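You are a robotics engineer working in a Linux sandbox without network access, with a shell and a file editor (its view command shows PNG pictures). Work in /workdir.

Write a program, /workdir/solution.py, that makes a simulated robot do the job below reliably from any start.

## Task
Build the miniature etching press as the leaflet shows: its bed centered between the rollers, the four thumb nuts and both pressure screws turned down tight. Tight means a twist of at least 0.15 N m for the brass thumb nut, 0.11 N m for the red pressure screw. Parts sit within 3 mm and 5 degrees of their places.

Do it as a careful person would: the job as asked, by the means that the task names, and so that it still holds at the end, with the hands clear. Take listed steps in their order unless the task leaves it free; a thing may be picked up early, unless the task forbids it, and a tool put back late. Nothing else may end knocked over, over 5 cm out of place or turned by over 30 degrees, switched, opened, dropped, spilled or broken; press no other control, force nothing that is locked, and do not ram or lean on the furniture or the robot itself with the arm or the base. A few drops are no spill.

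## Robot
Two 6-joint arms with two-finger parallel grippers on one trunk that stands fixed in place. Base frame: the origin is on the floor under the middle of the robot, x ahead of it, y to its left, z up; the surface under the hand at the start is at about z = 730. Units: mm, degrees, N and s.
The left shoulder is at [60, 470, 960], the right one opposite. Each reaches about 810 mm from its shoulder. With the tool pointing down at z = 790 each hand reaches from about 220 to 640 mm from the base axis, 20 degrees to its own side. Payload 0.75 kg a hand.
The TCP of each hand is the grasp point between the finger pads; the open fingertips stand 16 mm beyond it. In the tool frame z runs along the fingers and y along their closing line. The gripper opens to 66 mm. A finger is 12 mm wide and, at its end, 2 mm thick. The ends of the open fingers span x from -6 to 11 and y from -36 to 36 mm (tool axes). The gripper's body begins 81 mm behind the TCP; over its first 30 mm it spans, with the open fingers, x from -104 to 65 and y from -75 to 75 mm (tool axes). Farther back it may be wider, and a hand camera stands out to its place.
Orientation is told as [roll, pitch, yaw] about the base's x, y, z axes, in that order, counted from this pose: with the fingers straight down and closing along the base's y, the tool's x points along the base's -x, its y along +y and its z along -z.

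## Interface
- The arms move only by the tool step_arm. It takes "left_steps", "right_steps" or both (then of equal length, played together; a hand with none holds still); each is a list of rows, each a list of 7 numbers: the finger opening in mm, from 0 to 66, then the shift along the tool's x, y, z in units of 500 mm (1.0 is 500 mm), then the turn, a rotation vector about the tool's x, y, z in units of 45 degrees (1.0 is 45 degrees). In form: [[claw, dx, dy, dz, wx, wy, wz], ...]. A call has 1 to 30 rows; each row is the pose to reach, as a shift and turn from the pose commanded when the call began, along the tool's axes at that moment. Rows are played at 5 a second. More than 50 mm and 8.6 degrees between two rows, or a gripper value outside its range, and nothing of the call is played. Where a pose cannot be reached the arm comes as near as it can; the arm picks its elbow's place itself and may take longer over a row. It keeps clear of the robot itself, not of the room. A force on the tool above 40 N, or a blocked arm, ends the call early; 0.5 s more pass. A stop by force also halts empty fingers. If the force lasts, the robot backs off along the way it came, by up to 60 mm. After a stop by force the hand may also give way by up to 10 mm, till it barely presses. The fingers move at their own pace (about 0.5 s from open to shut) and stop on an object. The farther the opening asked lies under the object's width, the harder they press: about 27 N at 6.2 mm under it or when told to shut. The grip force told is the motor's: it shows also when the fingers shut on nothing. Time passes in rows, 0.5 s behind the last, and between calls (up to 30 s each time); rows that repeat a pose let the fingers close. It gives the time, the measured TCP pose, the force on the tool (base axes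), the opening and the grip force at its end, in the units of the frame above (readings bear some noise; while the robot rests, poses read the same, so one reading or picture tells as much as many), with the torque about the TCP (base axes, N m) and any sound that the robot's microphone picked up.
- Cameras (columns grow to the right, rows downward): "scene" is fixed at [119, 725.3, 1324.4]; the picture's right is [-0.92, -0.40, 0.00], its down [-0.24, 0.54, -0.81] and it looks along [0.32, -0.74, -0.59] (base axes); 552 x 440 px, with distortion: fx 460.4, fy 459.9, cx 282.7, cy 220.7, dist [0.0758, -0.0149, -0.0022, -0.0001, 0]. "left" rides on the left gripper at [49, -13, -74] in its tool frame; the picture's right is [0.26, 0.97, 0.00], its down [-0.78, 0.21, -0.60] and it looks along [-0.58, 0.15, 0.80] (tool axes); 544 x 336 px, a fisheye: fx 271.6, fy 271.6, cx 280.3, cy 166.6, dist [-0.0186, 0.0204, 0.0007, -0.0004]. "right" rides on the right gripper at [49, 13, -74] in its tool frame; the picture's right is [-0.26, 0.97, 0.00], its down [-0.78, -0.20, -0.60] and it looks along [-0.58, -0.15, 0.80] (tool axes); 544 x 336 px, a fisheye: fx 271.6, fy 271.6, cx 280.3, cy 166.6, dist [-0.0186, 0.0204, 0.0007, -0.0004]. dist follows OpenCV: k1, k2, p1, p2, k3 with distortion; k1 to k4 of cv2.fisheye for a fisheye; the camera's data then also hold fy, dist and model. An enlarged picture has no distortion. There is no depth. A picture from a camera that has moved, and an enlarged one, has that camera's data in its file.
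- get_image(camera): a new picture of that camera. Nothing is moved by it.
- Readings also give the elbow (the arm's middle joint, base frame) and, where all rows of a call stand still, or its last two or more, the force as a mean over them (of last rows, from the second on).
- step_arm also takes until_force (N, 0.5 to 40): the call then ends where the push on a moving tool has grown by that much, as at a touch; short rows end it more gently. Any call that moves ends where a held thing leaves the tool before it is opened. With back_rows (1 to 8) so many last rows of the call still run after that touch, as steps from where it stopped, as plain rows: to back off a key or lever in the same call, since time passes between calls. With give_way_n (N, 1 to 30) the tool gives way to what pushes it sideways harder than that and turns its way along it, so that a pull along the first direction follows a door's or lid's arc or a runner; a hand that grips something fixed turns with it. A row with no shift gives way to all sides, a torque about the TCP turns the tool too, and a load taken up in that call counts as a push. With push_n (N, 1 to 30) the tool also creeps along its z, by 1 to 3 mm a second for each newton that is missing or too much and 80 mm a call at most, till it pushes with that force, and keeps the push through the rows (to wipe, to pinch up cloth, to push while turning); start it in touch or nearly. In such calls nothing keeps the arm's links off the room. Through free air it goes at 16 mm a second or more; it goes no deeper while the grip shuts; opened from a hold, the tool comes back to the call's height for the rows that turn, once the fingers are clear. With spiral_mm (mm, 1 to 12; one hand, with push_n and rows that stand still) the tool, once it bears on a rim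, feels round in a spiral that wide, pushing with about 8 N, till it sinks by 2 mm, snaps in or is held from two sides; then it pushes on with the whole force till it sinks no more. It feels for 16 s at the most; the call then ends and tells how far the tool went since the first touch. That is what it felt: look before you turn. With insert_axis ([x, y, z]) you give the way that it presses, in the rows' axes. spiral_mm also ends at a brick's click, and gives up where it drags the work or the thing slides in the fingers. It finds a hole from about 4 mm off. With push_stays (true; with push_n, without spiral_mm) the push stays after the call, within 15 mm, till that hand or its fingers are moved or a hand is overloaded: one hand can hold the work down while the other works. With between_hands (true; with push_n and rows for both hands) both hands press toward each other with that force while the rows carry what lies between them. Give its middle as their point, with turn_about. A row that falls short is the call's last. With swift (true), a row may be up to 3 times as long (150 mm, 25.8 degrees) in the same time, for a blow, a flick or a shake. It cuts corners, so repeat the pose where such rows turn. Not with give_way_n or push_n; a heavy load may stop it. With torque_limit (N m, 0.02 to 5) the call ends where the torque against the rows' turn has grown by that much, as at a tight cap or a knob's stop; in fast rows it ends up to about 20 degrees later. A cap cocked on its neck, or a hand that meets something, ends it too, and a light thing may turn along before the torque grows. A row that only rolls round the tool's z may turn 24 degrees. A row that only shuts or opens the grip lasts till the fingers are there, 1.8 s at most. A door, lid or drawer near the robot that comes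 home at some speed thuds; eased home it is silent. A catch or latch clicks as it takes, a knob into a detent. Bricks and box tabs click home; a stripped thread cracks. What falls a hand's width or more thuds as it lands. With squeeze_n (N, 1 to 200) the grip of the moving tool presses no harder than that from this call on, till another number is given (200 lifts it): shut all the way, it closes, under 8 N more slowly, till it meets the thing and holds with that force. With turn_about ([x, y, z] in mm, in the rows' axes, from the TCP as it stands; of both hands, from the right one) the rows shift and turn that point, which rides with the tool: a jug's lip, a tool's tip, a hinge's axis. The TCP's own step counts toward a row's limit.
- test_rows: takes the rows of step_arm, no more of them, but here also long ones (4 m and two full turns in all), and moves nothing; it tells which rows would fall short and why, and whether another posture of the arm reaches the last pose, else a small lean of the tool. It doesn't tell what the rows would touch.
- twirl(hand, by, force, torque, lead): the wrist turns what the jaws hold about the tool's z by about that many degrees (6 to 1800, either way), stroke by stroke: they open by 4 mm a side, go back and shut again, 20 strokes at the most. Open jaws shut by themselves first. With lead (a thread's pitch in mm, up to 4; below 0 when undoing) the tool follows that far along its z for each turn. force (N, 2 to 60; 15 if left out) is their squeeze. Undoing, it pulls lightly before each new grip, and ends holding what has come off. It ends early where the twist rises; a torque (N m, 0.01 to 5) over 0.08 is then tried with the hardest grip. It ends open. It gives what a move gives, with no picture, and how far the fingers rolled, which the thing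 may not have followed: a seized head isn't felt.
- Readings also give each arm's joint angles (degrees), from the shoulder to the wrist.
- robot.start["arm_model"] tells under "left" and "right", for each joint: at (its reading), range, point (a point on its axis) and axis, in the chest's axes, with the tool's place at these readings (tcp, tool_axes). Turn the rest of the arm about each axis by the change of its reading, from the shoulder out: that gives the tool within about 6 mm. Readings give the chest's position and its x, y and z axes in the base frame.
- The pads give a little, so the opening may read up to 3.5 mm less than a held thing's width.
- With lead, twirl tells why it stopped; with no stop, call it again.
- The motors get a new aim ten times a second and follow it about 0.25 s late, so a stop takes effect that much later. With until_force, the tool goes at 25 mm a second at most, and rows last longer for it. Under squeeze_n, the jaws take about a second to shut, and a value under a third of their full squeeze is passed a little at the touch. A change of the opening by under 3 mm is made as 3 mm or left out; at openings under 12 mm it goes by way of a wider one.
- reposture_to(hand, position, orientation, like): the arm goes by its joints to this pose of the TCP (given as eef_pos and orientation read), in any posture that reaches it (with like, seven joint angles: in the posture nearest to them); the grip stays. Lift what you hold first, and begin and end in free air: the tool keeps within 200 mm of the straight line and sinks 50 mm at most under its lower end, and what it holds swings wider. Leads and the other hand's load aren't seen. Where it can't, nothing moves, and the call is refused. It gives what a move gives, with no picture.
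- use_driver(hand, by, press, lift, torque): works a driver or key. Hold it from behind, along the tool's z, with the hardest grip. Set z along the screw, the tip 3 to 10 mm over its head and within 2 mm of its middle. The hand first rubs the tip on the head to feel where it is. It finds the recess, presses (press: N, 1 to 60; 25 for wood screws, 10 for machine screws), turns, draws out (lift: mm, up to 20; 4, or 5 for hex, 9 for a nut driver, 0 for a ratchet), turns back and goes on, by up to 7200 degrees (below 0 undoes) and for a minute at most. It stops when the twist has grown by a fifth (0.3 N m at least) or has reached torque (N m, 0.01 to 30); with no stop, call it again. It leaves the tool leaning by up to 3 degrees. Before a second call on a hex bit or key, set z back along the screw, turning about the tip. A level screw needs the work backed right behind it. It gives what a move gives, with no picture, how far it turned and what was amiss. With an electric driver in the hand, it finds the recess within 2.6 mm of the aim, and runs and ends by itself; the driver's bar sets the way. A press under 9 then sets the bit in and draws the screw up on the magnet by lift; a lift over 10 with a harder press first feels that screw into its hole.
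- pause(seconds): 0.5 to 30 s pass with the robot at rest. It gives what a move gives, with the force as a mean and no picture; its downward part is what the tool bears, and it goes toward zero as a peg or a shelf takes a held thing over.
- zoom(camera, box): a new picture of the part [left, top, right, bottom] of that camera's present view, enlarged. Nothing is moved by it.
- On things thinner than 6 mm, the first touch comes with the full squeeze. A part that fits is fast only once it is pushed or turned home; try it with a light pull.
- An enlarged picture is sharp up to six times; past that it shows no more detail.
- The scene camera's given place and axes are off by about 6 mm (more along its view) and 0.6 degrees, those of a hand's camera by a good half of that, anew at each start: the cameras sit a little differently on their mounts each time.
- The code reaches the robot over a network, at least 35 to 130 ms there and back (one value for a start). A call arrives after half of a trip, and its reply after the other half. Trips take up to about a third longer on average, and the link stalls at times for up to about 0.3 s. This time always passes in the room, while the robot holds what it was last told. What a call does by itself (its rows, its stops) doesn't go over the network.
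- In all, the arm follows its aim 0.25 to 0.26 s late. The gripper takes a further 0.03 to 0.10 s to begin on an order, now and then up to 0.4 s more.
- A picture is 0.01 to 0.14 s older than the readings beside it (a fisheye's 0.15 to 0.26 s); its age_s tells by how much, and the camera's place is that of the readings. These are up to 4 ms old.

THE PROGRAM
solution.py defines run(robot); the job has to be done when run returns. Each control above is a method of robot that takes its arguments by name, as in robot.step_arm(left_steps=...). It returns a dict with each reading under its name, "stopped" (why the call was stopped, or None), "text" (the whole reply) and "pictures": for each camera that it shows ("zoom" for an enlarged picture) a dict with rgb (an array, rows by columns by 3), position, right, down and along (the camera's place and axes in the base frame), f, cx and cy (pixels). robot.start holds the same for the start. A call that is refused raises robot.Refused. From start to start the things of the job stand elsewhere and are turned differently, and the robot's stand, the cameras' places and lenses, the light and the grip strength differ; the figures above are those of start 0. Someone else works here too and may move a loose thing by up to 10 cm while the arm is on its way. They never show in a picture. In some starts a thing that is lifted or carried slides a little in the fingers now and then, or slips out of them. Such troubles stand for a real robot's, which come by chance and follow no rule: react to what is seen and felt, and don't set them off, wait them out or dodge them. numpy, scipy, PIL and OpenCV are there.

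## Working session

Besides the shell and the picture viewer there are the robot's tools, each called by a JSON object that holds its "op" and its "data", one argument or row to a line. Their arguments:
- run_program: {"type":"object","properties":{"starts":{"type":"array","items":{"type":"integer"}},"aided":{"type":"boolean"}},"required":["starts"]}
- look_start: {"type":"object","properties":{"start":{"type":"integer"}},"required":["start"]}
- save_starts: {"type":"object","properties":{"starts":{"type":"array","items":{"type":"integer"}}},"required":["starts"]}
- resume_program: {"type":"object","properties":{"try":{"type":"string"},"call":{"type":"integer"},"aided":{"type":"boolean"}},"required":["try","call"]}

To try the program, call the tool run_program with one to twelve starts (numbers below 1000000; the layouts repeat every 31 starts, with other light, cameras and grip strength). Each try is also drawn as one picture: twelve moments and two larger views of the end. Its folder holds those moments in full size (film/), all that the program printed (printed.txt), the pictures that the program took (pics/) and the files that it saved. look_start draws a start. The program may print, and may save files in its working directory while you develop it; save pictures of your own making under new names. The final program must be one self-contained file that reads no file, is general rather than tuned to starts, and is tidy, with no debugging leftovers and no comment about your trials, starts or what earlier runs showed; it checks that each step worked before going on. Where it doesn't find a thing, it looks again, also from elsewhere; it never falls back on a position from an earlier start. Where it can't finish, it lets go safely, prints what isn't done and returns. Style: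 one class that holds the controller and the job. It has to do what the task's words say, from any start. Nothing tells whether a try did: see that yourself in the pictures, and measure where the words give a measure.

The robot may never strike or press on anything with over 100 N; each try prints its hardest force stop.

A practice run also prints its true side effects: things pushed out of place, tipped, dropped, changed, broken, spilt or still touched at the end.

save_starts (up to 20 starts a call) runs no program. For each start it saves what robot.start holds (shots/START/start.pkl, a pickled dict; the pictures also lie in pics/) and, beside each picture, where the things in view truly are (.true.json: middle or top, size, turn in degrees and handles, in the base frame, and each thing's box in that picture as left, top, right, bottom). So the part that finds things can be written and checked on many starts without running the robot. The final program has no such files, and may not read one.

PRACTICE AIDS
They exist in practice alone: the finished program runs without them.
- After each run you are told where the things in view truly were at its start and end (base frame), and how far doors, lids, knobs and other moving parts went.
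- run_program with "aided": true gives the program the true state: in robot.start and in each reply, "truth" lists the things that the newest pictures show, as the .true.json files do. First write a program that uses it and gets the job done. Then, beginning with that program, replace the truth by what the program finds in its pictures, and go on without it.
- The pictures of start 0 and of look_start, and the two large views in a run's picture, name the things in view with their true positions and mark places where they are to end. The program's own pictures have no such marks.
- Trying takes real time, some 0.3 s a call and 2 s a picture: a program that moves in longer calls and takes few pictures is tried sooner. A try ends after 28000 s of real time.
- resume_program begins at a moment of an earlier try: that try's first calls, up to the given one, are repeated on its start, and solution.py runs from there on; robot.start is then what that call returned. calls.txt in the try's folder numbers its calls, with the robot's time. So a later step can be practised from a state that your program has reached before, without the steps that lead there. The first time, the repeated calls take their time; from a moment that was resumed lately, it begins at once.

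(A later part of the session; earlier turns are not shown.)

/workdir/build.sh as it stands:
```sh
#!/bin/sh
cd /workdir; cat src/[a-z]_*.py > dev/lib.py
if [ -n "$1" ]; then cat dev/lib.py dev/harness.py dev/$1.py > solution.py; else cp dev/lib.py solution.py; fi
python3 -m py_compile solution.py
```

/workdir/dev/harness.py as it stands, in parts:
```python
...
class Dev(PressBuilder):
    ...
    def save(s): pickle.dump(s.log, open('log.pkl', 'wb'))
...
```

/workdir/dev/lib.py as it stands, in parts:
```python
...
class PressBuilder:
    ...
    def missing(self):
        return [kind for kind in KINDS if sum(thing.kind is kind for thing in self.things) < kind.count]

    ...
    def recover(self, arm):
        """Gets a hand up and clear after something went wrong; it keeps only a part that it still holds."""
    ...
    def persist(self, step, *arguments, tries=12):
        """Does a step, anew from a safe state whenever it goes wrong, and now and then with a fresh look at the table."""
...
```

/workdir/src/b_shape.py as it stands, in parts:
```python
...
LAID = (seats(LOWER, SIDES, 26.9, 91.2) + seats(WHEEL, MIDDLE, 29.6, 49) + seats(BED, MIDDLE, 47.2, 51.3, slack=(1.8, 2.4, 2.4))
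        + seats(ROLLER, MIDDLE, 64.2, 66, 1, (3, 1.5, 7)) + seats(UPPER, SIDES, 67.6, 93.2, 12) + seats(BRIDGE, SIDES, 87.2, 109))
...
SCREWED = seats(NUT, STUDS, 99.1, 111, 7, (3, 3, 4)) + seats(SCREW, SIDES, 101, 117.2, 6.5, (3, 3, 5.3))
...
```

```bash
cd /workdir; tail -n +311 src/f_plan.py
```

```text
        return max(TOW_END, edge + 50)

    def handle_for(self, way):
        """The arm, its opening and the tool's pose in the frame's axes with which to move the frame along x or y, and how far.

        The frame is towed by its near wall as far as the robot's own stand allows, and by its far wall from there on.
        """
        start, side = self.frame.pose, -np.sign(way[1])
        if way[0]:
            moves = [(grasp, way) for grasp in grasps((68.1, 0, 32), 26, 90, (0, -10, 10), 50)]
            moves += [(grasp, np.maximum(way, [TOW_END + short - start[0, 3], 0]))
                      for short, lean in product(range(0, 100, 18), (0, 10, 15)) if TOW_END + short < start[0, 3] - 20
                      for grasp in grasps((-68.1, 0, 32), 26, 90, (0, -10, 10, -15, 15), short + lean / 6, roll=-lean)]
        else:
            moves = [(grasp, way) for x, z in ((0, 21), (5, 33), (8, 45))
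                     for grasp in grasps((x, side * 59, z), 66, 90, (side * 23, side * 30, side * 40), x)]
        options = [(grasp.cost + sum(self.strain(arm, end @ grasp.tool) for end in (start, shift(*part) @ start)), arm, grasp, part)
                   for arm, (grasp, part) in product(self.arms, moves)]
        for cost, arm, grasp, part in sorted(options, key=lambda option: option[0]):
            if (cost < np.inf and self.is_free(arm, start @ grasp.tool, grasp.width, None)
                    and self.is_free(arm, shift(*part) @ start @ grasp.tool, grasp.width, self.frame)):
                return arm, grasp.width, grasp.tool, part
        raise RuntimeError('the frame is out of reach')

    def drive(self, arm, way, lift):
        """Forces the tool along a level line in short steps, steering the soft arm by where it has got to."""
        start, ahead, command = self.tool(arm)[:3, 3], unit([*way, 0]), shift(z=lift) @ arm.command
        for _ in range(int(norm(way) / 10) + 8):
            off = self.tool(arm)[:3, 3] - start
            left = norm(way) - off @ ahead
            if left < 2:
                break
            off -= ahead * (off @ ahead)
            ease = 0 if lift else np.clip(.5 * (self.reading[arm.name + '_ft_force'][2] + 1) - .4 * off[2], -5, 7)
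            command = shift(*(ahead * min(max(left, 5), 11) - off * [.6, .6, 0] + ease * UP)) @ command
            self.play(arm, [blend(arm.command, command, .5), command])

    def move_frame(self, way):
        """Tows the frame by a wall, easing its weight, or shoves it sideways with both fingertips."""
        arm, arm.opening, handle, way = self.handle_for(way)
        towing, start = way[0] != 0, self.frame.pose
        self.travel(arm, self.drawn_in(arm, shift(z=110) @ self.frame.pose @ handle))
        self.scan(arm)
        if not self.see(arm, self.frame, 15) or self.ahead_of(self.frame.pose, way, 9):
            raise RuntimeError("the frame's way isn't clear")
        tool, way = self.frame.pose @ handle, unit(way) * max(norm(way) + unit(way) @ (start - self.frame.pose)[:2, 3], 3)
        self.hop(arm, self.drawn_in(arm, shift(z=80) @ tool), 20)
        for _ in range(2):
            self.hop(arm, shift(z=25) @ tool, 70, .6)
        if self.sink(arm, (self.tool(arm) - tool)[2, 3]) > 4:
            raise RuntimeError('the fingers met the frame')
        try:
            if towing:
                self.set_opening(arm, 0)
            self.drive(arm, way + unit(way) * (0 if towing else 6), 17 if towing else 0)
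        finally:
            moved, arm.droop = (self.tool(arm) - tool)[:2, 3], DROOP
            self.glide(arm, [shift(*-unit(way) * (0 if towing else 6)) @ self.tool(arm)], 15)
            if towing:
                self.set_opening(arm, 26)
            self.rise(arm, 100)
            self.belief[12:14] += moved
            self.settle()
            self.loosen_frame(20, 15)
            self.see_frame(arm, 20, range(-24, 25, 6))

    def bring_frame(self, axis, goal):
        """Clears the frame's way and moves it to that x or y."""
        self.empty_hands()
        for _ in range(16):
            for kind in self.missing()[:1]:
                self.look_for(kind)
            way = np.eye(2)[axis] * (goal - self.frame.pose[axis, 3])
            if norm(way) < 6 or axis == 0 and way[0] > 0:
                way = np.zeros(2)
            blockers = list(filter(is_movable, self.on_the_bed() or self.in_the_way(self.frame.pose, way, 14))) or self.hemmed_in(way)
            if blockers:
                self.relay(blockers)
            elif way.any():
                self.move_frame(way)
            else:
                return
        raise RuntimeError("the frame didn't come")

    def draw_near(self, side):
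        """Shoves the frame a little toward an arm that doesn't reach its work."""
        self.bring_frame(1, self.frame.pose[1, 3] + 20 * side)

    # ------------------------------------------------------------ putting parts in place

    def miss(self, arm, host, seat):
        """How far the held part is shifted and turned from its place, in the base's axes."""
        place, pose = self.place_for(arm, host, seat), self.tool(arm) @ arm.grip
        return np.r_[(pose - place)[:3, 3], untwist(nearest_alike(seat.kind, pose, place) @ inv(place))[3:]]

    def place_for(self, arm, host, seat):
        return nearest_alike(seat.kind, host.pose @ seat.pose, arm.goal)

    def over(self, arm, host, seat, height):
        """The tool's pose with the held part so high over its place."""
        return shift(z=height) @ self.place_for(arm, host, seat) @ inv(arm.grip)

    def lower_in(self, arm, host, seat):
        """Lowers the held part lightly. An upper bearing is edged past the plain roller's end, and the fingers stay above that."""
        drop = seat.drop
        if seat.kind is UPPER:
            drop = ROLLER_TOP + 2.5 - apply(self.over(arm, host, seat, 0), finger_shape(19).corners)[:, 2].min()
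        for height in sorted({max(seat.entry - 4, drop), drop}, reverse=True):
            if seat.kind is UPPER and height == drop:
                self.play(arm, [shift(y=2.5 * np.sign(seat.pose[1, 3])) @ arm.command])
            if self.sink(arm, self.miss(arm, host, seat)[2] - height, 3) > (4.5 if seat.kind is SCREW and height == drop else 1.8):
                return False
        return seat.kind is not ROLLER or abs(self.miss(arm, host, seat)[1]) < .8

    def peek(self, arm, host):
        """Looks at the host from so far aside that the fingers and their load don't hide it."""
        here = self.tool(arm)
        above = shift(z=max(0, CLEAR - self.lowest(arm, here))) @ here
        eye, ray = apply(above, arm.eye[:3, 3]), above[:3, :3] @ [-.2, 0, 1]
        way = apply(host.pose, host.kind.middle) - eye
        self.glide(arm, [self.drawn_in(arm, pose) for pose in (above, shift(*way - ray * way[2] / ray[2]) @ above)], 25)
        seen = self.see(arm, host, 12)
        self.glide(arm, [self.drawn_in(arm, pose) for pose in (above, here)], 25)
        return seen

    def insert(self, arm, host, place):
        """Lines the held part up by sight and lowers it lightly, anew each time it lands on an edge.

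        A nut or screw that keeps missing is tried at spots on a spiral round its place.
        """
        seat, grip, misses = place, arm.grip, 0
        low = (host.pose @ seat.pose)[2, 3] + seat.entry + seat.kind.shape.corners[:, 2].min()
        rise, high = max(30., apply(host.pose, host.kind.shape.corners)[:, 2].max() + 3 - low), False
        self.travel(arm, self.drawn_in(arm, self.over(arm, host, seat, seat.entry + rise + 10)))
        for attempt in range(24):
            if attempt < 2 or attempt % 3 == 0:
                self.check_hold(arm)
                if attempt:
                    self.see(arm, host, 2)
                elif (self.is_hidden(arm, host) or not self.see(arm, host, 12)) and not self.peek(arm, host):
                    raise RuntimeError("the %s can't be seen" % host.kind.name)
                tool = self.over(arm, host, seat, seat.drop)
                if max(difference(seat.kind, arm.grip, grip)) > 4 and not (
                        norm(wrist(arm.side, tool)) < REACH + 5 and self.is_free(arm, tool, arm.span, arm.held, -1.)):
                    raise RuntimeError('the %s has turned in the fingers' % seat.kind.name)
            miss = self.miss(arm, host, seat)
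            was_high, high = high, attempt > 0 and miss[2] > seat.entry + 7
            if was_high and high:
                raise RuntimeError("something lies in the %s's place" % seat.kind.name)
            if attempt and not high and norm(miss[:2]) < 1.1 and norm(miss[3:]) < 2:
                if self.lower_in(arm, host, seat):
                    return
                self.rise(arm, max(seat.entry + 6 - self.miss(arm, host, seat)[2], 0))
                aside = apply(rot('z', 137.5 * misses), [.75 * np.sqrt(misses) * (seat.kind.alike is SPINS), 0, 0])
                seat, misses = Record(**{**vars(place), 'pose': shift(*aside) @ place.pose}), misses + 1
            if not attempt and rise > 30:
                self.hop(arm, self.drawn_in(arm, self.over(arm, host, seat, seat.entry + rise - 15)), 20)
            self.hop(arm, self.over(arm, host, seat, seat.entry + 3), rise, .5 if attempt else 1.)
        raise RuntimeError("the %s doesn't go in" % seat.kind.name)

    def fetch(self, seat):
        """Takes a part for the seat in hand, after moving it to a handier place if that helps; a screw has none but its block."""
        side, as_it_is = home_side(seat.kind), seat.kind is SCREW and any(screw.pose[2, 2] > .9 for screw in self.loose(SCREW))
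        for spare in [5, 5, 5, 5, 9, 14][6 * as_it_is:] + [np.inf] * 3:
            goals = [(0., shift(z=seat.drop) @ self.frame.pose @ seat.pose)]
            things = [thing for thing in self.things if thing.kind is seat.kind and not thing.done]
            things = [thing for thing in things if thing.host is self.frame] or things
            if not things:
                raise RuntimeError("no %s can be found" % seat.kind.name)
            costs = {arm.side: min(grasp.cost + self.easiest_goal(arm, things[0], grasp.grip, grasp.width, goals)[0]
                                   for grasp in seat.kind.grasps) for arm in self.arms}
            if min(costs.values()) == np.inf:
                raise RuntimeError("the %s's place isn't free" % seat.kind.name)
            arm, bound = next((arm for arm in self.arms if arm.held), None), min(costs.values()) + spare
            if arm:
                _, arm.goal = self.easiest_goal(arm, arm.held, arm.grip, arm.span, goals, bound + 2)
                if arm.held.kind is seat.kind and arm.goal is not None:
                    return arm
                self.put_aside(arm)
                continue
            plans = [plan for plan in (self.plan(thing, seat.kind.grasps, goals) for thing in things) if plan.cost < bound]
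            if plans:
                self.take(min(plans, key=lambda plan: plan.cost - plan.thing.pose[1, 3] * seat.pose[1, 3] / 2000))
            elif costs[side] == np.inf and wrist_reach(self.frame.pose, seat, side) > REACH:
                self.draw_near(side)
            else:
                self.relay(things)
        raise RuntimeError("no %s can be taken" % seat.kind.name)

    def sitter(self, seat):
        """The part that stands about in this place, if any."""
        return next((thing for thing in self.things if thing.kind is seat.kind and thing.host is self.frame
                     and norm((thing.seat - seat.pose)[:2, 3]) < 3 + seat.kind.shape.radius / 10
                     and difference(seat.kind, thing.seat, seat.pose)[1] < 8), None)

    def seek(self, seat):
        """Looks for a lost part of the seat's kind, on the table and then in the seat, and gives what stands there."""
        if seat.kind in self.missing() and not any(arm.held for arm in self.arms):
            self.look_for(seat.kind)
            if seat.kind in self.missing() and not self.sitter(seat):
                thing, raised = a_thing(seat.kind, seat.pose, self.frame), [shift(z=z) @ seat.pose for z in range(0, 13, 3)]
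                if all(self.sightings(self.right, thing, others=raised)):
                    self.things.append(thing)
        return self.sitter(seat)

    def sightings(self, arm, thing, turns=(-60, 30, -20), others=()):
        """Looks at a part in the frame from one side after another (None: from here), and tells each time whether it showed."""
        for turn in turns:
            if turn is not None:
                self.look_at(arm, thing.pose[:3, 3], 230, turn)
            yield self.see(arm, self.frame, 3 if turn is None else 10) and self.see_seated(arm, thing, 4., others)

    def verdict(self, arm, thing, seat, turns):
        """Above zero if most views show the part in its place, below zero if most show it off."""
        votes, place = 0, nearest_alike(seat.kind, seat.pose, thing.seat)
        for seen in self.sightings(arm, thing, turns, [shift(z=height) @ place for height in (0, 3, 6)]):
            if seen:
                votes += 1 if is_home(thing.seat, seat) else -1
            if not -2 < votes < 1:
                break
        return votes

    def confirm(self, arm, thing, seat):
        """Checks that a part that has just been let go is in its place."""
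        votes = self.verdict(arm, thing, seat, (None, -60, 30, -20, 60))
        thing.done = votes > 0
        if votes == 0 and not self.see_seated(arm, thing, 15):
            self.forget(thing)
        if not thing.done:
            raise RuntimeError("the %s isn't down in its place" % seat.kind.name)

    def plan_in_place(self, thing, choices):
        plan = self.plan(thing, choices, [(0., thing.pose)])
        if plan.cost == np.inf:
            raise RuntimeError('the %s is out of reach' % thing.kind.name)
        return plan

    def slide(self, thing, seat):
        """Grips the bed or the plain roller where it lies, square to the frame, and slides it to its place."""
        plan = self.plan_in_place(thing, thing.kind.grasps)
        plan.tool = rot('z', untwist(inv(thing.seat) @ nearest_alike(seat.kind, seat.pose, thing.seat))[5]) @ plan.tool
        self.grip(plan)
        arm, arm.goal = plan.arm, thing.pose
        try:
            self.see_held(arm)
            for _ in range(12):
                miss = self.miss(arm, self.frame, seat)[:2]
                if norm(miss / seat.slack[:2]) < .4:
                    break
                self.play(arm, [shift(*-unit(miss) * np.clip(norm(miss), 1, 2)) @ arm.command])
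        finally:
            self.let_go(arm)
        return arm

    def press_home(self, thing):
        """Presses a bearing down with the shut fingertips."""
        options = [(*self.easiest(arm, [thing.pose @ grasp.tool for grasp in PRESSES], 0, thing), arm) for arm in self.arms]
        _, tool, arm = min(options, key=lambda option: option[0])
        if tool is None:
            raise RuntimeError('the %s is out of reach' % thing.kind.name)
        tool, arm.opening = inv(self.frame.pose) @ tool, 0
        self.travel(arm, self.drawn_in(arm, shift(z=60) @ self.frame.pose @ tool))
        self.see(arm, self.frame, 12)
        for share in 1, .6:
            self.hop(arm, shift(z=6) @ self.frame.pose @ tool, share=share)
        self.sink(arm, 18)
        self.rise(arm, 40)
        self.set_opening(arm, 40)
        return arm

    def lay(self, seat):
        """Puts a part in its place, or rights one that has come to lie nearly so, and checks it."""
        thing = self.seek(seat)
        height = (thing.seat - seat.pose)[2, 3] if thing else np.inf
        if (seat is BED_SEAT or seat is ROLLER_SEAT and self.sitter(FIRST_UPPER)) and height < seat.slack[2]:
            arm = self.slide(thing, seat)
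        elif seat.kind is UPPER and height < 12:
            arm = self.press_home(thing)
        else:
            arm = self.fetch(seat)
            thing = arm.held
            self.insert(arm, self.frame, seat)
            self.let_go(arm)
        thing.host, thing.seat = self.frame, nearest_alike(seat.kind, seat.pose, inv(self.frame.pose) @ thing.pose)
        self.confirm(arm, thing, seat)

    def recheck(self, seat):
        """Rights the bed or the plain roller if a later step has shifted it."""
        thing = self.sitter(seat)
        if not thing or self.verdict(self.right, thing, seat, (-60, 30, -20)) < 0:
            self.lay(seat)
```

```bash
cd /workdir; cat dev/x27.py; echo ------; cat dev/x28.py; echo ------; cat dev/harness.py; echo -----; cat dev/full.py; ps aux | grep python | head
```

```text
def run(robot):
    s=Dev(robot,'064_start186/state_286')
    s.forget(s.loose(WHEEL)[0]); s.n=312
    for a in s.arms: a.command=forward(a.side,s.read_joints(a)-DROOP); a.opening=s.width(a); s.reposture(a,s.tool(a))
    try:
        s.persist(s.lay, LAID[2],tries=6)
    except RuntimeError as e: print('gave up',e)
    finally: s.save()
------
class Slippy(Dev):
    drop_in=None
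    def carry(s, arm, pose):
        k=arm.held.kind.name
        if k in s.todrop:
            s.todrop.remove(k); s.drop_in=int(s.rng.integers(2,15))
        t=time.time(); p=s.tool(arm); n=s.n; T=s.reading['t']
        try: r=super().carry(arm,pose)
        finally: s.drop_in=None
        s.note(s.n,'carried',k,p[:3,3],'->',s.tool(arm)[:3,3],'lowest %.0f of %.0f'%(s.lowest(arm,s.tool(arm))-TABLE,s.lowest(arm,r)-TABLE),'t %.1f'%(s.reading['t']-T)); return r
    def play(s, arm, commands, **o):
        if s.drop_in is None: return super().play(arm,commands,**o)
        n,s.drop_in=min(s.drop_in,len(commands)-4),None
        chunk=commands[:n+3]
        rows=[[float(min(arm.span+10,66) if i>=n else arm.opening), *(untwist(inv(arm.command) @ c) / [500, 500, 500, 45, 45, 45]).tolist()] for i,c in enumerate(chunk)]
        try: s.follow(arm, chunk[-1], s.call('step_arm', **{arm.name + '_steps': rows}))
        except RuntimeError: pass
        at=(s.tool(arm)@arm.grip)[:3,3]; s.dropped=(arm.held.kind,at)
        s.note(s.n,'#### DROP',arm.held.kind.name,'row',n,at); print(s.n,'DROP',arm.held.kind.name,n,at.round())
        s.set_opening(arm,0); s.mark('dropped')
        raise RuntimeError('slip')
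    def admit(s,arm,found,thing):
        r=super().admit(arm,found,thing)
        if r and s.dropped and thing.kind is s.dropped[0]:
            print('   found',thing.pose[:3,3].round(),'off %.0f'%norm((thing.pose[:3,3]-s.dropped[1])[:2]),'tilt %.0f'%angle(thing.pose[:3,2],UP)); s.dropped=None
        return r
def slippy(robot):
    s=Slippy(robot); s.rng=np.random.default_rng(int(robot.start['left_eef_pos'][0]*10)); s.todrop=[]; s.dropped=None; return s
def run(robot):
    s=slippy(robot)
    kinds=[LOWER,UPPER,BRIDGE,NUT,NUT,SCREW,WHEEL,ROLLER,BED]
    s.todrop=[kinds[i].name for i in s.rng.permutation(9)[:5]]
    try: s.build()
    finally: s.save()
------


# ================================================================ DEV
import pickle, time
np.set_printoptions(precision=2, suppress=True, linewidth=220)
_polish = polish
def polish(view, *a):
    global LAST
    LAST = view, _polish(view, *a); return LAST[1]
class Dev(PressBuilder):
    def __init__(s, robot, path=None):
        if path: s.robot = robot; s.reading = robot.start; s.restore('/workdir/runs/%s.pkl' % path)
        else: super().__init__(robot); s.log = []; s.n = 0
        s.rec('start', {}, robot.start)
    def rec(s, name, kw, r):
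        d = {k: v for k, v in r.items() if k != 'pictures'}
        d['pics'] = {c: {**{k: v for k, v in p.items() if k != 'rgb'}, 'png': cv2.imencode('.png', np.ascontiguousarray(p['rgb'][:, :, ::-1]))[1]} for c, p in (r.get('pictures') or {}).items()}
        s.log.append((s.n, name, kw, d, dict(belief=s.belief.copy(), arms={a.name: dict(eye=a.eye, command=a.command, droop=a.droop.copy(), grip=a.grip) for a in s.arms})))
    def call(s, control, **kw):
        t = time.time(); r = super().call(control, **kw); s.n += 1; s.rec(control, kw, r); s.log[-1][3]['real'] = time.time() - t
        if r.get('truth') is not None:
            tr = r['truth']; s.truth = {'all': sum(tr.values(), []) if isinstance(tr, dict) else tr}
        if r.get('stopped') and 'torque_limit' not in kw: print(s.n, 'STOP', control, r['stopped']); s.note(s.n, 'STOP', r['stopped'])
        for l in r['text'].split('\n'):
            if re.search('sound|heard|thud|crack|click', l): s.note(s.n, 'SOUND', l)
        return r
    def save(s): pickle.dump(s.log, open('log.pkl', 'wb'))
    def show(s, a, tag=''):
        L = s.reading; h = a.name
        print(s.n, tag, 't', L['t'], 'tool', s.tool(a)[:3, 3], 'dq', s.read_joints(a) - inverse(a.side, a.command), 'F', L[h + '_ft_force'], 'w', L[h + '_gripper_width'], L[h + '_gripper_force'])
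    def draw(s, view, items, text=''):
        im = (255 * (view.rgb / 255.) ** .75).astype(np.uint8)
        for k, (shape, pose, bl) in enumerate(items):
            p, _, _ = visible(view, shape, pose, bl, 4)
            if len(p):
                for u in project(view, apply(pose, p)): cv2.circle(im, (int(u[0] * 16), int(u[1] * 16)), 12, [(255, 0, 0), (255, 255, 0), (255, 0, 255)][k % 3], -1, cv2.LINE_AA, 4)
        cv2.putText(im, text, (4, 20), 0, .65, (0, 0, 0), 4); cv2.putText(im, text, (4, 20), 0, .65, (255, 255, 0), 1)
        cv2.imwrite('v%04d.jpg' % s.n, im[:, :, ::-1])
    def identify(s, arm, patch, kinds):
        s.tried = []; n = len(s.things); super().identify(arm, patch, kinds); res = [r for r in s.tried if hasattr(r[0], 'inside')]; s.tried = None
        if res:
            found, thing, view = max(res, key=lambda r: (any(r[1] is t for t in s.things), r[0].good * r[0].score * r[0].inside))
            t = '%s%s s%.2f n%d b%.2f i%.2f t%.2f w%.2f' % ('+' if s.knows(thing) else '-', thing.kind.name[:9], found.score, len(found.points), found.bare, found.inside, found.tint, found.whole)
            s.note(s.n, 'id', t, thing.pose[:3, 3]); s.draw(view, [(thing.shape, found.pose, s.blockers(arm, thing))], t)
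    def absorb(s, arm, found, thing):
        old = s.camera(arm) @ found.pose
        c = super().absorb(arm, found, thing)
        s.note(s.n, 'absorb' if c < 14 else 'JUMP', arm.name, thing.kind.name, 'score %.2f chi %.1f' % (found.score, c), 'inn', untwist(inv(thing.pose) @ old), s.belief[arm.slots], s.belief[12:] if thing is s.frame else '')
        s.log[-1][4].setdefault('fits', []).append((arm.name, thing.kind.name, found.pose, found.information, found.score, s.read_joints(arm)))
        return c
    def note(s, *a):
        with open('notes.txt', 'a') as f: print(*a, file=f)
    def see_held(s, arm, *a):
        old = arm.grip; r = super().see_held(arm, *a); view, found = LAST
        t = 'held %s s%.2f n%d' % (arm.held.kind.name[:9], found.score, len(found.points))
        s.note(s.n, t, 'change', untwist(inv(old) @ arm.eye @ found.pose), 'pos', (arm.eye @ found.pose)[:3, 3], 'w', s.width(arm))
        s.draw(view, [(arm.held.kind.shape, found.pose, s.blockers(arm, arm.held))], t); return r
    def recognise(s, arm, view, thing, poses, doubt, tilt=2.):
        f = super().recognise(arm, view, thing, poses, doubt, tilt)
        if getattr(s, 'quiet', 0): return f
        if getattr(s, 'tried', None) is not None: s.tried.append((f, thing, view))
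        if f.score and (thing.host or any(thing is t for t in s.things)):
            t = '%s s%.2f n%d t%.2f b%.2f' % (thing.kind.name, f.score, len(f.points), f.tint, f.bare)
            if (f.good or s.knows(thing)) and (getattr(s, 'drawn', (0, 0))[0] != s.n or f.score > s.drawn[1]): s.drawn = s.n, f.score; s.draw(view, [(thing.shape, f.pose, s.blockers(arm, thing))], t)
            if thing.host is not s.frame and (f.good or s.knows(thing)): s.note(s.n, 'see' if f.good else 'NOT SEEN', t, untwist(inv(poses[0]) @ s.camera(arm) @ f.pose))
        return f
    def lies_otherwise(s, *a):
        s.quiet = True; r = super().lies_otherwise(*a); s.quiet = False
        if r: s.note(s.n, 'LIES OTHERWISE', a[2].kind.name)
        return r
    def hop(s, arm, pose, *a, **k):
        super().hop(arm, pose, *a, **k)
        s.note(s.n, 'hop err', (s.tool(arm) - pose)[:3, 3], untwist(inv(pose) @ s.tool(arm))[3:], 'droop', arm.droop)
    def sink(s, arm, depth, *a):
        p = s.tool(arm); r = super().sink(arm, depth, *a)
        s.note(s.n, 'sink %.1f short %.1f' % (depth, r), 'moved', (s.tool(arm) - p)[:3, 3], 'F', s.reading[arm.name + '_ft_force']); return r
    def take(s, plan):
        s.note(s.n, '-- take', plan.arm.name, plan.thing.kind.name, plan.thing.pose[:3, 3], 'cost %.1f' % plan.cost, 'tilt %.0f' % angle(-(plan.thing.pose @ plan.tool)[:3, 2], UP), 't', s.reading['t']); super().take(plan)
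    def put_aside(s, arm):
        s.note(s.n, '-- aside', arm.held.kind.name); super().put_aside(arm); s.note(s.n, 'put at', arm.goal[:3, 3])
    def move_frame(s, way):
        s.note(s.n, '-- move frame', way); super().move_frame(way); s.note(s.n, 'frame at', s.belief[12:])
    def insert(s, arm, host, seat):
        s.note(s.n, '-- insert', arm.name, seat.kind.name, seat.pose[:3, 3], 't', s.reading['t']); super().insert(arm, host, seat); s.note(s.n, 'inserted', s.miss(arm, host, seat))
    def peek(s, arm, host):
        s.note(s.n, '-- peek', host.kind.name); return super().peek(arm, host)
    def failed(s, error):
        import traceback
        s.note(s.n, '!!!! FAILED', repr(error), 't', s.reading['t'], [f.name for f in traceback.extract_tb(error.__traceback__)][1:]); return error
    def persist(s, step, *a, **k):
        def watched(*b):
            try: return step(*b)
            except (RuntimeError, ValueError, s.robot.Refused) as e: s.failed(e); raise
        r = super().persist(watched, *a, **k); s.mark(step.__name__ + ' ' + (a[0].kind.name if a and hasattr(a[0], 'kind') else '')); return r
    def roll(s, arm, deg, *a, **k):
        r = super().roll(arm, deg, *a, **k); R = s.reading; h = arm.name
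        s.note(s.n, 'roll %.0f op %.0f' % (deg, arm.opening), a, k.get('torque_limit', ''), 't %.0f' % R['t'], 'tip', apply(inv(s.frame.pose) @ s.tool(arm), [0, 0, 16]), 'left %.0f' % s.roll_left(arm), 'F', R[h + '_ft_force'], 'Mz', R[h + '_moment'][2], 'w', R[h + '_gripper_width'], R[h + '_gripper_force'], R['stopped'] or '')
        return r
    def rise(s, arm, h, *a):
        p = s.tool(arm); super().rise(arm, h, *a); out = unit([*wrist(arm.side, p)[:2], 0]); d = (s.tool(arm) - p)[:3, 3]
        s.note(s.n, 'rise %.0f' % h, np.array([d @ out, d @ np.cross(UP, out), d[2]]))
    def see_seated(s, arm, thing, doubt, *a):
        r = super().see_seated(arm, thing, doubt, *a)
        if thing.host is s.frame: s.note(s.n, 'see_seated', r, 's%.2f' % (s.drawn[1] if getattr(s, 'drawn', (0,))[0] == s.n else 0), thing.kind.name, thing.seat[:3, 3], 'tilt %.1f' % angle(thing.seat[:3, 2], UP))
        return r
    def verdict(s, arm, thing, seat, turns):
        r = super().verdict(arm, thing, seat, turns)
        s.note(s.n, 'seated', r, seat.kind.name, (thing.seat - seat.pose)[:3, 3], '%.1f' % difference(seat.kind, thing.seat, seat.pose)[1], 'TRUE', s.truth_of(thing)); return r
    def truth_of(s, thing):
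        T = getattr(s, 'truth', {}); fr = [t for t in T.get('all', []) if 'frame' in t['name']]
        if not fr: return ''
        F = shift(*fr[0]['centre'][:2], TABLE) @ rot('z', fr[0]['yaw'] + 90); word = thing.kind.name.split()[0] if thing.kind.name.split()[0] not in ('thumb', 'pressure') else thing.kind.name.split()[1]
        c = [apply(inv(F), t['centre']) for t in T['all'] if word in t['name'] and 'block' not in t['name']]
        return min(c, key=lambda p: norm(p - thing.seat[:3, 3])).round(1) if c else ''
    def slide(s, thing, seat):
        s.note(s.n, '-- slide', thing.kind.name, (thing.seat - seat.pose)[:3, 3]); return super().slide(thing, seat)
    def press_home(s, thing):
        s.note(s.n, '-- press', thing.kind.name, thing.seat[:3, 3]); return super().press_home(thing)
    def let_go(s, arm):
        k = arm.held.kind.name; p = s.tool(arm); n = s.n; super().let_go(arm); h = arm.name + '_eef_pos'; P = [np.array(e[3][h]) for e in s.log[-5:] if h in e[3]]
        s.note(s.n, 'let go', k, *np.diff(P, axis=0))
    def tighten(s, arm, thing, opening):
        kind = thing.kind; s.tw = []; r = super().tighten(arm, thing, opening)
        s.note(s.n, 'tighten', r, kind.name, opening, 'idle', np.array(s.tw[:3]), np.array(s.tw[3:]) - np.mean(s.tw[:3])); return r
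    def twist_by(s, arm, degrees):
        r = super().twist_by(arm, degrees); s.tw.append(r); return r
    def mark(s, name):
        state = {k: v for k, v in s.__dict__.items() if k not in ('robot', 'log', 'reading')}
        class Pk(pickle.Pickler):
            def persistent_id(self, o): return IDS.get(id(o))
        with open('state_%d.pkl' % s.n, 'wb') as f: Pk(f).dump(state)
        s.note(s.n, '==== MARK', name, 't', s.reading['t'])
    def restore(s, path):
        class Un(pickle.Unpickler):
            def persistent_load(self, k): return NAMED[k]
        s.__dict__.update(Un(open(path, 'rb')).load()); s.log = []
        for a in s.arms: vars(a).setdefault('balks', 0)
NAMED = {k.name: k for k in KINDS}; NAMED.update({'seat%d' % i: t for i, t in enumerate(LAID + SCREWED + HOLES)}); IDS = {id(v): k for k, v in NAMED.items()}
-----
def run(robot):
    s=Dev(robot)
    try: s.build()
    finally: s.save()
agent    14834  0.0  0.0   7696  3232 ?        S    12:40   0:00 timeout 500 python3 offmc.py drop 0 8
agent    14835  0.0  0.0   7696  3236 ?        S    12:40   0:00 timeout 500 python3 offmc.py drop 8 16
agent    14836  0.0  0.0   7696  3236 ?        S    12:40   0:00 timeout 500 python3 offmc.py drop 16 24
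agent    14837  0.0  0.0   7696  3260 ?        S    12:40   0:00 timeout 500 python3 offmc.py drop 24 32
agent    15007  0.0  0.0   4320  2672 ?        S    12:41   0:00 grep python
```

```bash
cd /workdir; cat dev/offmc.py; grep -c '!!!!' /tmp/mc_old_*.txt; ls runs | tail -15; ls runs/068_start201 | grep state; ls runs/068_start204 | grep state; ls runs/068_start210 | grep state
```

```text
# Monte Carlo of the planner: layouts x joint errors x frame turns x moved / tumbled parts.  usage: offmc.py mode seed0 seed1
import sys; sys.argv,args=sys.argv[:1],sys.argv[1:]
from offplan import *
import glob,os
LAY=sorted(int(os.path.basename(p)) for p in glob.glob('/workdir/shots/*'))[:30]
class MC(Off):
    def put_aside(s,arm):
        t=arm.held; g=s.place_aside(arm); arm.held=None
        tilt=angle(g[:3,2],UP)
        if t.kind is BRIDGE and (abs(tilt-42)<3 or abs(tilt-130)<3):
            r=t.kind.rests[0 if tilt<60 else 1]
            g=min((shift(*g[:2,3],TABLE)@rot('z',a)@r@k for a in range(0,360,5) for k in HALF_TURN),key=lambda p:norm(untwist(inv(p)@g)[3:]))
        elif t.kind is SCREW and abs(tilt-100)<3: g=shift(*g[:2,3],TABLE)@rot('z',heading(g[:2,2])+90)@SCREW.rests[1]
        elif not any(angle(g[2,:3],(r@k)[2,:3])<1 for r,k in product(t.kind.rests,t.kind.alike)): raise RuntimeError('no steady place')
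        t.pose=g; s.out.append('A(%d,%d,%d t%d)'%(*g[:3,3],tilt))
    def move_frame(s,way):
        super().move_frame(way)
        s.belief[12:]+=s.rng.normal(size=3)*([2,3,1.5] if way[0] else [5,2,2])+([0,0,1.5] if way[0] else [3,0,1]); s.settle()
    def inspect(s,t): pass
    def draw_rest(s,r):
        if s.rest_drawn or s.plan_relay(r).cost<np.inf: return
        p=s.plan_in_place(r.host,REST.grasps); s.rest_drawn=True; r.host.pose=shift(*-30*unit((r.host.pose[:3,3]-shoulder(p.arm.side))[:2]))@r.host.pose; s.settle(); s.out.append('DRAWREST')
    def lay(s,seat):
        if s.mode!='plain' and s.rng.random()<.25: s.disturb(seat.kind)
        if seat.kind in (NUT,SCREW):
            reach, side = min((wrist_reach(s.frame.pose, seat, side), side) for side in (1, -1))
            if reach > REACH - 2: s.draw_near(side)
        super().lay(seat)
        if seat.kind in (NUT,SCREW):
            t=[t for t in s.things if t.kind is seat.kind and t.host is s.frame and norm((t.seat-seat.pose)[:2,3])<3][0]
            p=s.plan_in_place(t,t.kind.grasps[:1]); t.seat=seat.pose; s.settle()
            if p.arm is s.left: s.out.append('Lturn')
        else:
            for t in s.things:
                if t.kind is seat.kind and t.host is s.frame and norm((t.seat-seat.pose)[:2,3])<3: t.seat=nearest_alike(t.kind,seat.pose,t.seat)
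            s.settle()
    def disturb(s,kind):
        if kind in (WHEEL,ROLLER) and s.mode=='move': return
        t=s.loose(kind)[s.rng.integers(len(s.loose(kind)))]
        for _ in range(200):
            i=s.rng.integers(len(kind.rests)) if s.mode=='drop' else 0
            if kind is SCREW: i=max(i,1)
            p=shift(*t.pose[:2,3]+unit(s.rng.normal(size=2))*s.rng.uniform(10,100),TABLE)@rot('z',s.rng.uniform(0,360))@kind.rests[i]
            c=cells_of(apply(p,kind.shape.corners))
            if (c>=0).all() and (c<MAP_SIZE).all() and s.bare[c[:,0],c[:,1]].all() and all(gap(kind.shape,p,o.kind.shape,o.pose,20)>(3 if s.mode=='drop' else 10) for o in s.things if o is not t):
                t.pose=p; t.host=None; s.out.append('<%s r%d (%d,%d)>'%(kind.name,i,*p[:2,3])); return
def trial(mode,seed):
    k=LAY[seed%len(LAY)]; s=world(k); s.__class__=MC; s.mode=mode; s.rest_drawn=False; s.rng=np.random.default_rng(seed)
    B=np.load('/workdir/dev/beliefs.npy'); s.belief[:12]=1.15*np.array([B[s.rng.integers(len(B)),j%6] for j in range(12)])
    if mode=='shift':
        s.mode='plain'; f=s.middle.copy()
        for _ in range(50):
            d=np.array([s.rng.choice([415,465,515,565]),s.rng.choice([-120,-70,-20,30,80,130])])-f
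            P=np.array([t.pose[:2,3]+d for t in s.things if t is not s.frame])
            far=np.minimum(*[np.linalg.norm(P-shoulder(q)[:2],axis=1) for q in (1,-1)]).max()
            if d.any() and P[:,0].min()>205 and far<740: break
        else: d=np.zeros(2)
        for t in s.things: t.pose=shift(*d)@t.pose
        s.belief[12:14]+=d; s.settle(); s.middle=f=f+d; s.out.append('@%s'%f)
        X,Y=np.mgrid[:MAP_SIZE[0],:MAP_SIZE[1]]*CELL+MAP_CORNER[:,None,None]
        s.bare=(X>f[0]-248)&(X<f[0]+230)&(abs(Y-f[1])<520)
    def go(f,*a):
        for n in range(3):
            try: return f(*a)
            except RuntimeError as e: err=e; s.out.append('(%s)'%e)
        raise err
    try:
        go(s.place_frame)
        for seat in LAID+SCREWED: go(s.lay,seat)
    except RuntimeError as e: s.out.append('!!!! %s'%e)
    return k,s
if __name__=='__main__':
    for seed in range(int(args[1]),int(args[2])):
        t=time.time(); k,s=trial(args[0],seed)
        print(seed,'L%d'%k,'%.0fs'%(time.time()-t),s.belief[12:],(lambda o: o if len(o)<1100 else o[:700]+' ... '+o[-300:])(' '.join(s.out)),flush=True)
/tmp/mc_old_0.txt:1
/tmp/mc_old_1.txt:0
/tmp/mc_old_2.txt:0
/tmp/mc_old_3.txt:0
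067_start203
067_start205
067_start206
068_start200
068_start201
068_start202
068_start203
068_start204
068_start205
068_start206
068_start207
068_start209
068_start210
068_start214
068_start216
state_107.pkl
state_132.pkl
state_319.pkl
state_335.pkl
state_381.pkl
state_39.pkl
state_475.pkl
state_509.pkl
state_526.pkl
state_564.pkl
state_599.pkl
state_637.pkl
state_645.pkl
state_91.pkl
state_960.pkl
state_963.pkl
state_1017.pkl
state_1241.pkl
state_1245.pkl
state_139.pkl
state_183.pkl
state_228.pkl
state_244.pkl
state_298.pkl
state_317.pkl
state_357.pkl
state_375.pkl
state_39.pkl
state_422.pkl
state_443.pkl
state_484.pkl
state_492.pkl
state_534.pkl
state_589.pkl
state_627.pkl
state_634.pkl
state_719.pkl
state_811.pkl
state_91.pkl
state_102.pkl
state_1060.pkl
state_1098.pkl
state_127.pkl
state_2519.pkl
state_2522.pkl
state_39.pkl
state_576.pkl
state_617.pkl
state_690.pkl
state_732.pkl
state_750.pkl
state_818.pkl
state_844.pkl
state_87.pkl
state_905.pkl
state_924.pkl
state_981.pkl
state_989.pkl
```

```bash
cd /workdir; for r in 201 204 210; do echo == $r; grep MARK runs/068_start$r/notes.txt; done; sed -n '643,648p' runs/068_start201/calls.txt; cat dev/offplan.py; grep '!!!!' /tmp/mc_old_0.txt
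```

```text
== 201
39 ==== MARK calibrate  t 39.1
91 ==== MARK survey  t 95.4
107 ==== MARK dropped t 121.3
132 ==== MARK dropped t 159.1
319 ==== MARK place_frame  t 437.4
335 ==== MARK dropped t 463.7
381 ==== MARK lay lower bearing t 538.9
475 ==== MARK lay lower bearing t 680.9
509 ==== MARK lay handwheel roller t 733.8
526 ==== MARK dropped t 760.9
564 ==== MARK lay bed t 814.9
599 ==== MARK lay plain roller t 872.1
637 ==== MARK lay upper bearing t 931.4
645 ==== MARK recheck plain roller t 940.9
960 ==== MARK withdraw  t 1417.0
963 ==== MARK withdraw  t 1419.8
== 204
39 ==== MARK calibrate  t 36.8
91 ==== MARK survey  t 87.1
139 ==== MARK place_frame  t 163.2
183 ==== MARK lay lower bearing t 229.3
228 ==== MARK lay lower bearing t 299.1
244 ==== MARK dropped t 325.1
298 ==== MARK lay handwheel roller t 400.4
317 ==== MARK dropped t 429.3
357 ==== MARK lay bed t 481.1
375 ==== MARK dropped t 509.1
422 ==== MARK lay plain roller t 574.9
443 ==== MARK dropped t 607.5
484 ==== MARK lay upper bearing t 663.8
492 ==== MARK recheck plain roller t 672.4
534 ==== MARK lay upper bearing t 735.4
589 ==== MARK lay bridge t 815.5
627 ==== MARK lay bridge t 871.1
634 ==== MARK recheck bed t 878.3
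719 ==== MARK screw_on thumb nut t 1034.6
811 ==== MARK screw_on thumb nut t 1205.6
1017 ==== MARK screw_on thumb nut t 1507.8
1241 ==== MARK withdraw  t 1754.2
1245 ==== MARK withdraw  t 1761.1
== 210
39 ==== MARK calibrate  t 37.3
87 ==== MARK survey  t 89.2
102 ==== MARK dropped t 111.6
127 ==== MARK dropped t 148.8
576 ==== MARK place_frame  t 635.1
617 ==== MARK lay lower bearing t 699.8
690 ==== MARK lay lower bearing t 810.7
732 ==== MARK lay handwheel roller t 880.5
750 ==== MARK dropped t 909.4
818 ==== MARK lay bed t 1012.3
844 ==== MARK dropped t 1057.4
905 ==== MARK lay plain roller t 1145.3
924 ==== MARK dropped t 1175.7
981 ==== MARK lay upper bearing t 1262.0
989 ==== MARK recheck plain roller t 1271.0
1060 ==== MARK lay upper bearing t 1380.6
1098 ==== MARK lay bridge t 1440.7
2519 ==== MARK withdraw  t 2855.6
2522 ==== MARK withdraw  t 2859.7
643 940.9 s step_arm
644 941.0 s zoom
645 941.4 s zoom
646 944.6 s reposture_to
647 945.6 s step_arm
648 947.9 s reposture_to
import sys,json,pickle,time
sys.path.insert(0,'/workdir/dev')
from lib import *
np.set_printoptions(precision=0,suppress=True,linewidth=200)
NAMES={'handwheel roller':WHEEL,'miniature press bed':BED,'plain steel roller':ROLLER,'brass lower bearing':LOWER,'black upper bearing':UPPER,'press bridge':BRIDGE,'brass thumb nut':NUT,'red pressure screw':SCREW,'screw block':BLOCK}
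FR={0:(515,30),5:(465,80),3:(515,-120),4:(415,30),8:(465,80),11:(515,-20),13:(415,-20),14:(415,80),16:(515,-20),30:(515,130)}
class R: Refused=ValueError
class Off(PressBuilder):
    def take(s,plan):
        a=plan.arm; t=plan.thing
        s.out.append('%s:%s(%d,%d)c%.1f t%d'%(a.name[0],t.kind.name.split()[0][:5],*t.pose[:2,3],plan.cost,angle(-(t.pose@plan.tool)[:3,2],UP)))
        a.held,a.span,a.grip=t,plan.grasp.width-1,plan.grasp.grip; t.host=None
    def put_aside(s,arm):
        t=arm.held
        _,g=s.easiest_goal(arm,t,arm.grip,arm.span,s.resting_places(t))
        if g is None: raise RuntimeError('no place')
        t.pose=g; arm.held=None; s.out.append('ASIDE(%d,%d,%d)'%tuple(g[:3,3]))
    def move_frame(s,way):
        arm,o,h,way=s.handle_for(way)
        b=s.in_the_way(s.frame.pose,way,9)
        if b: raise RuntimeError('way blocked by '+b[0].kind.name)
        s.belief[12:14]+=way; s.settle(); s.out.append('FRAME %s->%s'%(arm.name[0],s.belief[12:14]))
    def lay(s,seat):
        arm=s.fetch(seat); t=arm.held; arm.held=None
        tool=arm.goal@inv(arm.grip)
        s.out.append('r%d t%d'%(norm(wrist(arm.side,shift(z=seat.entry)@tool)),angle(-tool[:3,2],UP)))
        t.host=s.frame; t.seat=inv(s.frame.pose)@arm.goal; t.done=True; s.settle()
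    def look_for(s,k): pass
def world(k):
    r=R(); r.start=pickle.load(open(f'/workdir/shots/{k}/start.pkl','rb'))
    s=Off(r); seen={}; s.out=[]
    for c in('scene','left','right'):
        for t in json.load(open(f'/workdir/shots/{k}/pics/000_{c}.true.json'))['things']:
            seen[(t['name'],tuple(t['centre']))]=t
    T=list(seen.values())
    f=FR.get(k) or [t['centre'][:2] for t in T if 'frame' in t['name']][0]
    s.frame=a_thing(FRAME,None); s.things=[s.frame]; s.belief[12:14]=f; s.settle(); s.middle=np.array(f)
    add=lambda kind,p: s.things.append(a_thing(kind,p))
    for t in T:
        kind=NAMES.get(t['name'])
        if kind is None or kind is BLOCK: continue
        rest=lying(25) if kind in(WHEEL,ROLLER) else kind.rests[1 if kind is SCREW and t['tilt']>50 else 0]
        p=shift(*t['centre'][:2],TABLE)@rot('z',t['yaw']+90)@rest
        if kind is WHEEL: p=p@shift(y=10)
        add(kind,p)
    w,ro=s.loose(WHEEL)[0],s.loose(ROLLER)[0]
    add(REST,placed(w.pose,[*(w.pose+ro.pose)[:2,3]/2,TABLE]))
    sc=[t for t in s.loose(SCREW) if t.pose[2,2]>.9]
    if len(sc)==2: add(BLOCK,shift(*(sc[0].pose+sc[1].pose)[:2,3]/2,TABLE)@rot('z',heading((sc[0].pose-sc[1].pose)[:2,3])))
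    else: add(BLOCK,placed(sc[0].pose,[*sc[0].pose[:2,3],TABLE])@shift(y=-26)@rot('z',90))
    X,Y=np.mgrid[:MAP_SIZE[0],:MAP_SIZE[1]]*CELL+MAP_CORNER[:,None,None]
    s.bare=(X>f[0]-248)&(X<f[0]+230)&(abs(Y-f[1])<520)
    return s
if __name__=='__main__':
    for k in map(int,sys.argv[1:]) if sys.argv[1:] else range(20):
        s=world(k); t=time.time()
        try:
            s.place_frame()
            for seat in LAID+SCREWED: s.lay(seat)
        except RuntimeError as e: s.out.append('!!!! %s'%e)
        print(k,s.middle,'%.0fs'%(time.time()-t),' '.join(s.out),flush=True)
3 L3 12s [334. -16.   0.] FRAME r->[ 318. -120.] l:upper(363,18)c0.1 t0 A(420,260,741 t0) FRAME r->[314. -17.] l:lower(425,84)c1.4 t10 r584 t10 l:lower(339,243)c0.0 t0 r528 t0 r:handw(586,-318)c0.1 t0 r530 t0 r:bed(570,10)c6.8 t20 A(420,-200,734 t0) r:bed(420,-200)c0.5 t10 r491 t10 r:plain(654,-312)c0.9 t20 r534 t0 l:upper(486,189)c1.4 t10 r587 t10 l:upper(420,260)c0.0 t0 r532 t0 l:bridg(406,170)c1.5 t10 r587 t10 <bridge r0 (693,68)> (the bridge is out of reach) (the bridge is out of reach) (the bridge is out of reach) !!!! the bridge is out of reach
```

```bash
cd /workdir; pkill -f offmc.py; sed -n '1012,1019p' runs/068_start204/calls.txt; sed -n '124,130p' runs/068_start210/calls.txt
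cat > dev/x30.py <<'E'
def run(robot):
    t=robot.start['t']
    path,todo=min({940.9:('068_start201/state_645',[('lay',LAID[6])]),
                   1507.8:('068_start204/state_1017',[('screw_on',SCREWED[3])]),
                   148.8:('068_start210/state_127',[('place_frame',)])}.items(),key=lambda i:abs(i[0]-t))[1]
    s=Dev(robot,path); s.failed_grasps=[]
    try:
        for a in s.arms: s.recover(a)
        for f,*a in todo: s.persist(getattr(s,f),*a)
        print('missing',[k.name for k in s.missing()])
    except RuntimeError as e: print('gave up',e)
    finally: s.save()
E
./build.sh x30
```

```text
1012 1502.7 s step_arm
1013 1503.8 s step_arm
1014 1505.6 s step_arm
1015 1507.8 s step_arm
1016 1507.8 s zoom
1017 1508.0 s zoom
1018 1511.8 s reposture_to
1019 1512.8 s step_arm
124 143.1 s step_arm
125 143.2 s zoom
126 147.8 s step_arm
127 148.8 s step_arm
128 149.8 s step_arm
129 153.2 s step_arm
130 154.0 s step_arm
```

{"op": "resume_program", "data": {
  "try": "068_start210",
  "call": 127,
  "aided": true
}}

```text
start 210: the program ran to its end; ended at 301 s after 104 calls; force stops 0; side effects: none; picture: runs/069_start210/film.png
truly, at the start (base frame, mm): handwheel roller middle [627.0, -179.0, 755.0], turned -67.0 degrees; miniature press bed middle [550.0, 184.0, 734.0], turned -87.0 degrees; plain steel roller middle [685.0, -143.0, 755.0], turned -67.0 degrees; brass lower bearing middle [668.0, 251.0, 739.0], turned -118.0 degrees; black upper bearing middle [714.0, 363.0, 741.0], turned -88.0 degrees; press bridge middle [414.0, 99.0, 736.0], turned 23.0 degrees; brass lower bearing middle [465.0, 265.0, 739.0], turned -158.0 degrees; black upper bearing middle [647.0, 355.0, 741.0], turned -139.0 degrees; press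 bridge middle [395.0, 18.0, 736.0], turned 73.0 degrees; brass thumb nut middle [422.0, -81.0, 737.0], turned -151.0 degrees; brass thumb nut middle [369.0, -38.0, 737.0], turned -92.0 degrees; red pressure screw middle [553.0, -320.0, 758.0], turned -114.0 degrees; brass thumb nut middle [507.0, -85.0, 737.0], turned -67.0 degrees; brass thumb nut middle [495.0, -185.0, 737.0], turned -93.0 degrees; red pressure screw middle [533.0, -367.0, 758.0], turned -114.0 degrees; miniature press frame middle [565.0, 30.0, 782.0], turned -90.0 degrees
truly, at the end (base frame, mm): handwheel roller middle [627.0, -179.0, 755.0], turned -67.0 degrees; miniature press bed middle [550.0, 184.0, 734.0], turned -87.0 degrees; plain steel roller middle [685.0, -143.0, 755.0], turned -67.0 degrees; brass lower bearing middle [668.0, 251.0, 739.0], turned -118.0 degrees; black upper bearing middle [714.0, 363.0, 741.0], turned -88.0 degrees; press bridge middle [522.0, 422.0, 736.0], turned 90.0 degrees; brass lower bearing middle [465.0, 265.0, 739.0], turned -158.0 degrees; black upper bearing middle [647.0, 355.0, 741.0], turned -139.0 degrees; press bridge middle [504.0, 342.0, 736.0], turned 90.0 degrees; brass thumb nut middle [422.0, -81.0, 737.0], turned -151.0 degrees; brass thumb nut middle [412.0, -129.0, 740.0], turned -47.0 degrees; red pressure screw middle [553.0, -320.0, 758.0], turned -114.0 degrees; brass thumb nut middle [507.0, -85.0, 737.0], turned -67.0 degrees; brass thumb nut middle [495.0, -185.0, 737.0], turned -93.0 degrees; red pressure screw middle [533.0, -367.0, 758.0], turned -114.0 degrees; miniature press frame middle [365.0, 28.0, 781.0], turned -89.0 degrees
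missing []
```

```bash
cd /workdir; cat runs/069_start210/printed.txt; grep -E -- '-- |FAILED| id ' runs/069_start210/notes.txt | cut -c1-170
```

```text
missing []
135 id +bridge s0.78 n198 b0.00 i0.99 t0.81 w0.88 [468.17 194.85 743.  ]
135 -- take left bridge [468.17 194.85 743.  ] cost 0.0 tilt 0 t 157.6
149 -- aside bridge
163 -- take left bridge [387.18  19.13 735.  ] cost 0.0 tilt 0 t 199.7
179 -- aside bridge
194 -- move frame [-189.91   -0.  ]
```

{"op": "resume_program", "data": {
  "try": "068_start201",
  "call": 643,
  "aided": true
}}

```text
start 201: the program ran to its end; ended at 1103 s after 96 calls; force stops 0; side effects: none; picture: runs/070_start201/film.png
truly, at the start (base frame, mm): handwheel roller middle [503.0, -116.0, 755.0], turned -78.0 degrees; miniature press bed middle [416.0, 201.0, 734.0], turned -88.0 degrees; plain steel roller middle [567.0, -93.0, 755.0], turned -78.0 degrees; brass lower bearing middle [689.0, 288.0, 739.0], turned 81.0 degrees; black upper bearing middle [295.0, 69.0, 741.0], turned 52.0 degrees; press bridge middle [446.0, 274.0, 736.0], turned -74.0 degrees; brass lower bearing middle [415.0, 399.0, 739.0], turned -142.0 degrees; black upper bearing middle [277.0, 241.0, 741.0], turned -57.0 degrees; press bridge middle [672.0, 417.0, 736.0], turned -94.0 degrees; brass thumb nut middle [263.0, 4.0, 737.0], turned -114.0 degrees; brass thumb nut middle [420.0, -42.0, 737.0], turned -127.0 degrees; red pressure screw middle [543.0, -246.0, 758.0], turned -104.0 degrees; brass thumb nut middle [415.0, -181.0, 737.0], turned -78.0 degrees; brass thumb nut middle [364.0, -134.0, 737.0], turned -63.0 degrees; red pressure screw middle [530.0, -297.0, 758.0], turned -104.0 degrees; miniature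 press frame middle [465.0, 80.0, 782.0], turned -90.0 degrees
truly, at the end (base frame, mm): handwheel roller middle [317.0, -26.0, 760.0], turned -86.0 degrees; miniature press bed middle [315.0, -15.0, 777.0], turned -86.0 degrees; plain steel roller middle [317.0, -16.0, 794.0], turned -86.0 degrees; brass lower bearing middle [314.0, 26.0, 757.0], turned -86.0 degrees; black upper bearing middle [314.0, 26.0, 797.0], turned -86.0 degrees; press bridge middle [446.0, 274.0, 736.0], turned -74.0 degrees; brass lower bearing middle [319.0, -58.0, 757.0], turned 94.0 degrees; black upper bearing middle [319.0, -58.0, 797.0], turned 94.0 degrees; press bridge middle [672.0, 417.0, 736.0], turned -94.0 degrees; brass thumb nut middle [438.0, -337.0, 737.0], turned -130.0 degrees; brass thumb nut middle [499.0, -397.0, 737.0], turned -161.0 degrees; red pressure screw middle [543.0, -246.0, 758.0], turned -104.0 degrees; brass thumb nut middle [415.0, -181.0, 737.0], turned -78.0 degrees; brass thumb nut middle [364.0, -134.0, 737.0], turned -63.0 degrees; red pressure screw middle [530.0, -297.0, 758.0], turned -104.0 degrees; miniature press frame middle [317.0, -16.0, 782.0], turned -86.0 degrees
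missing []
```

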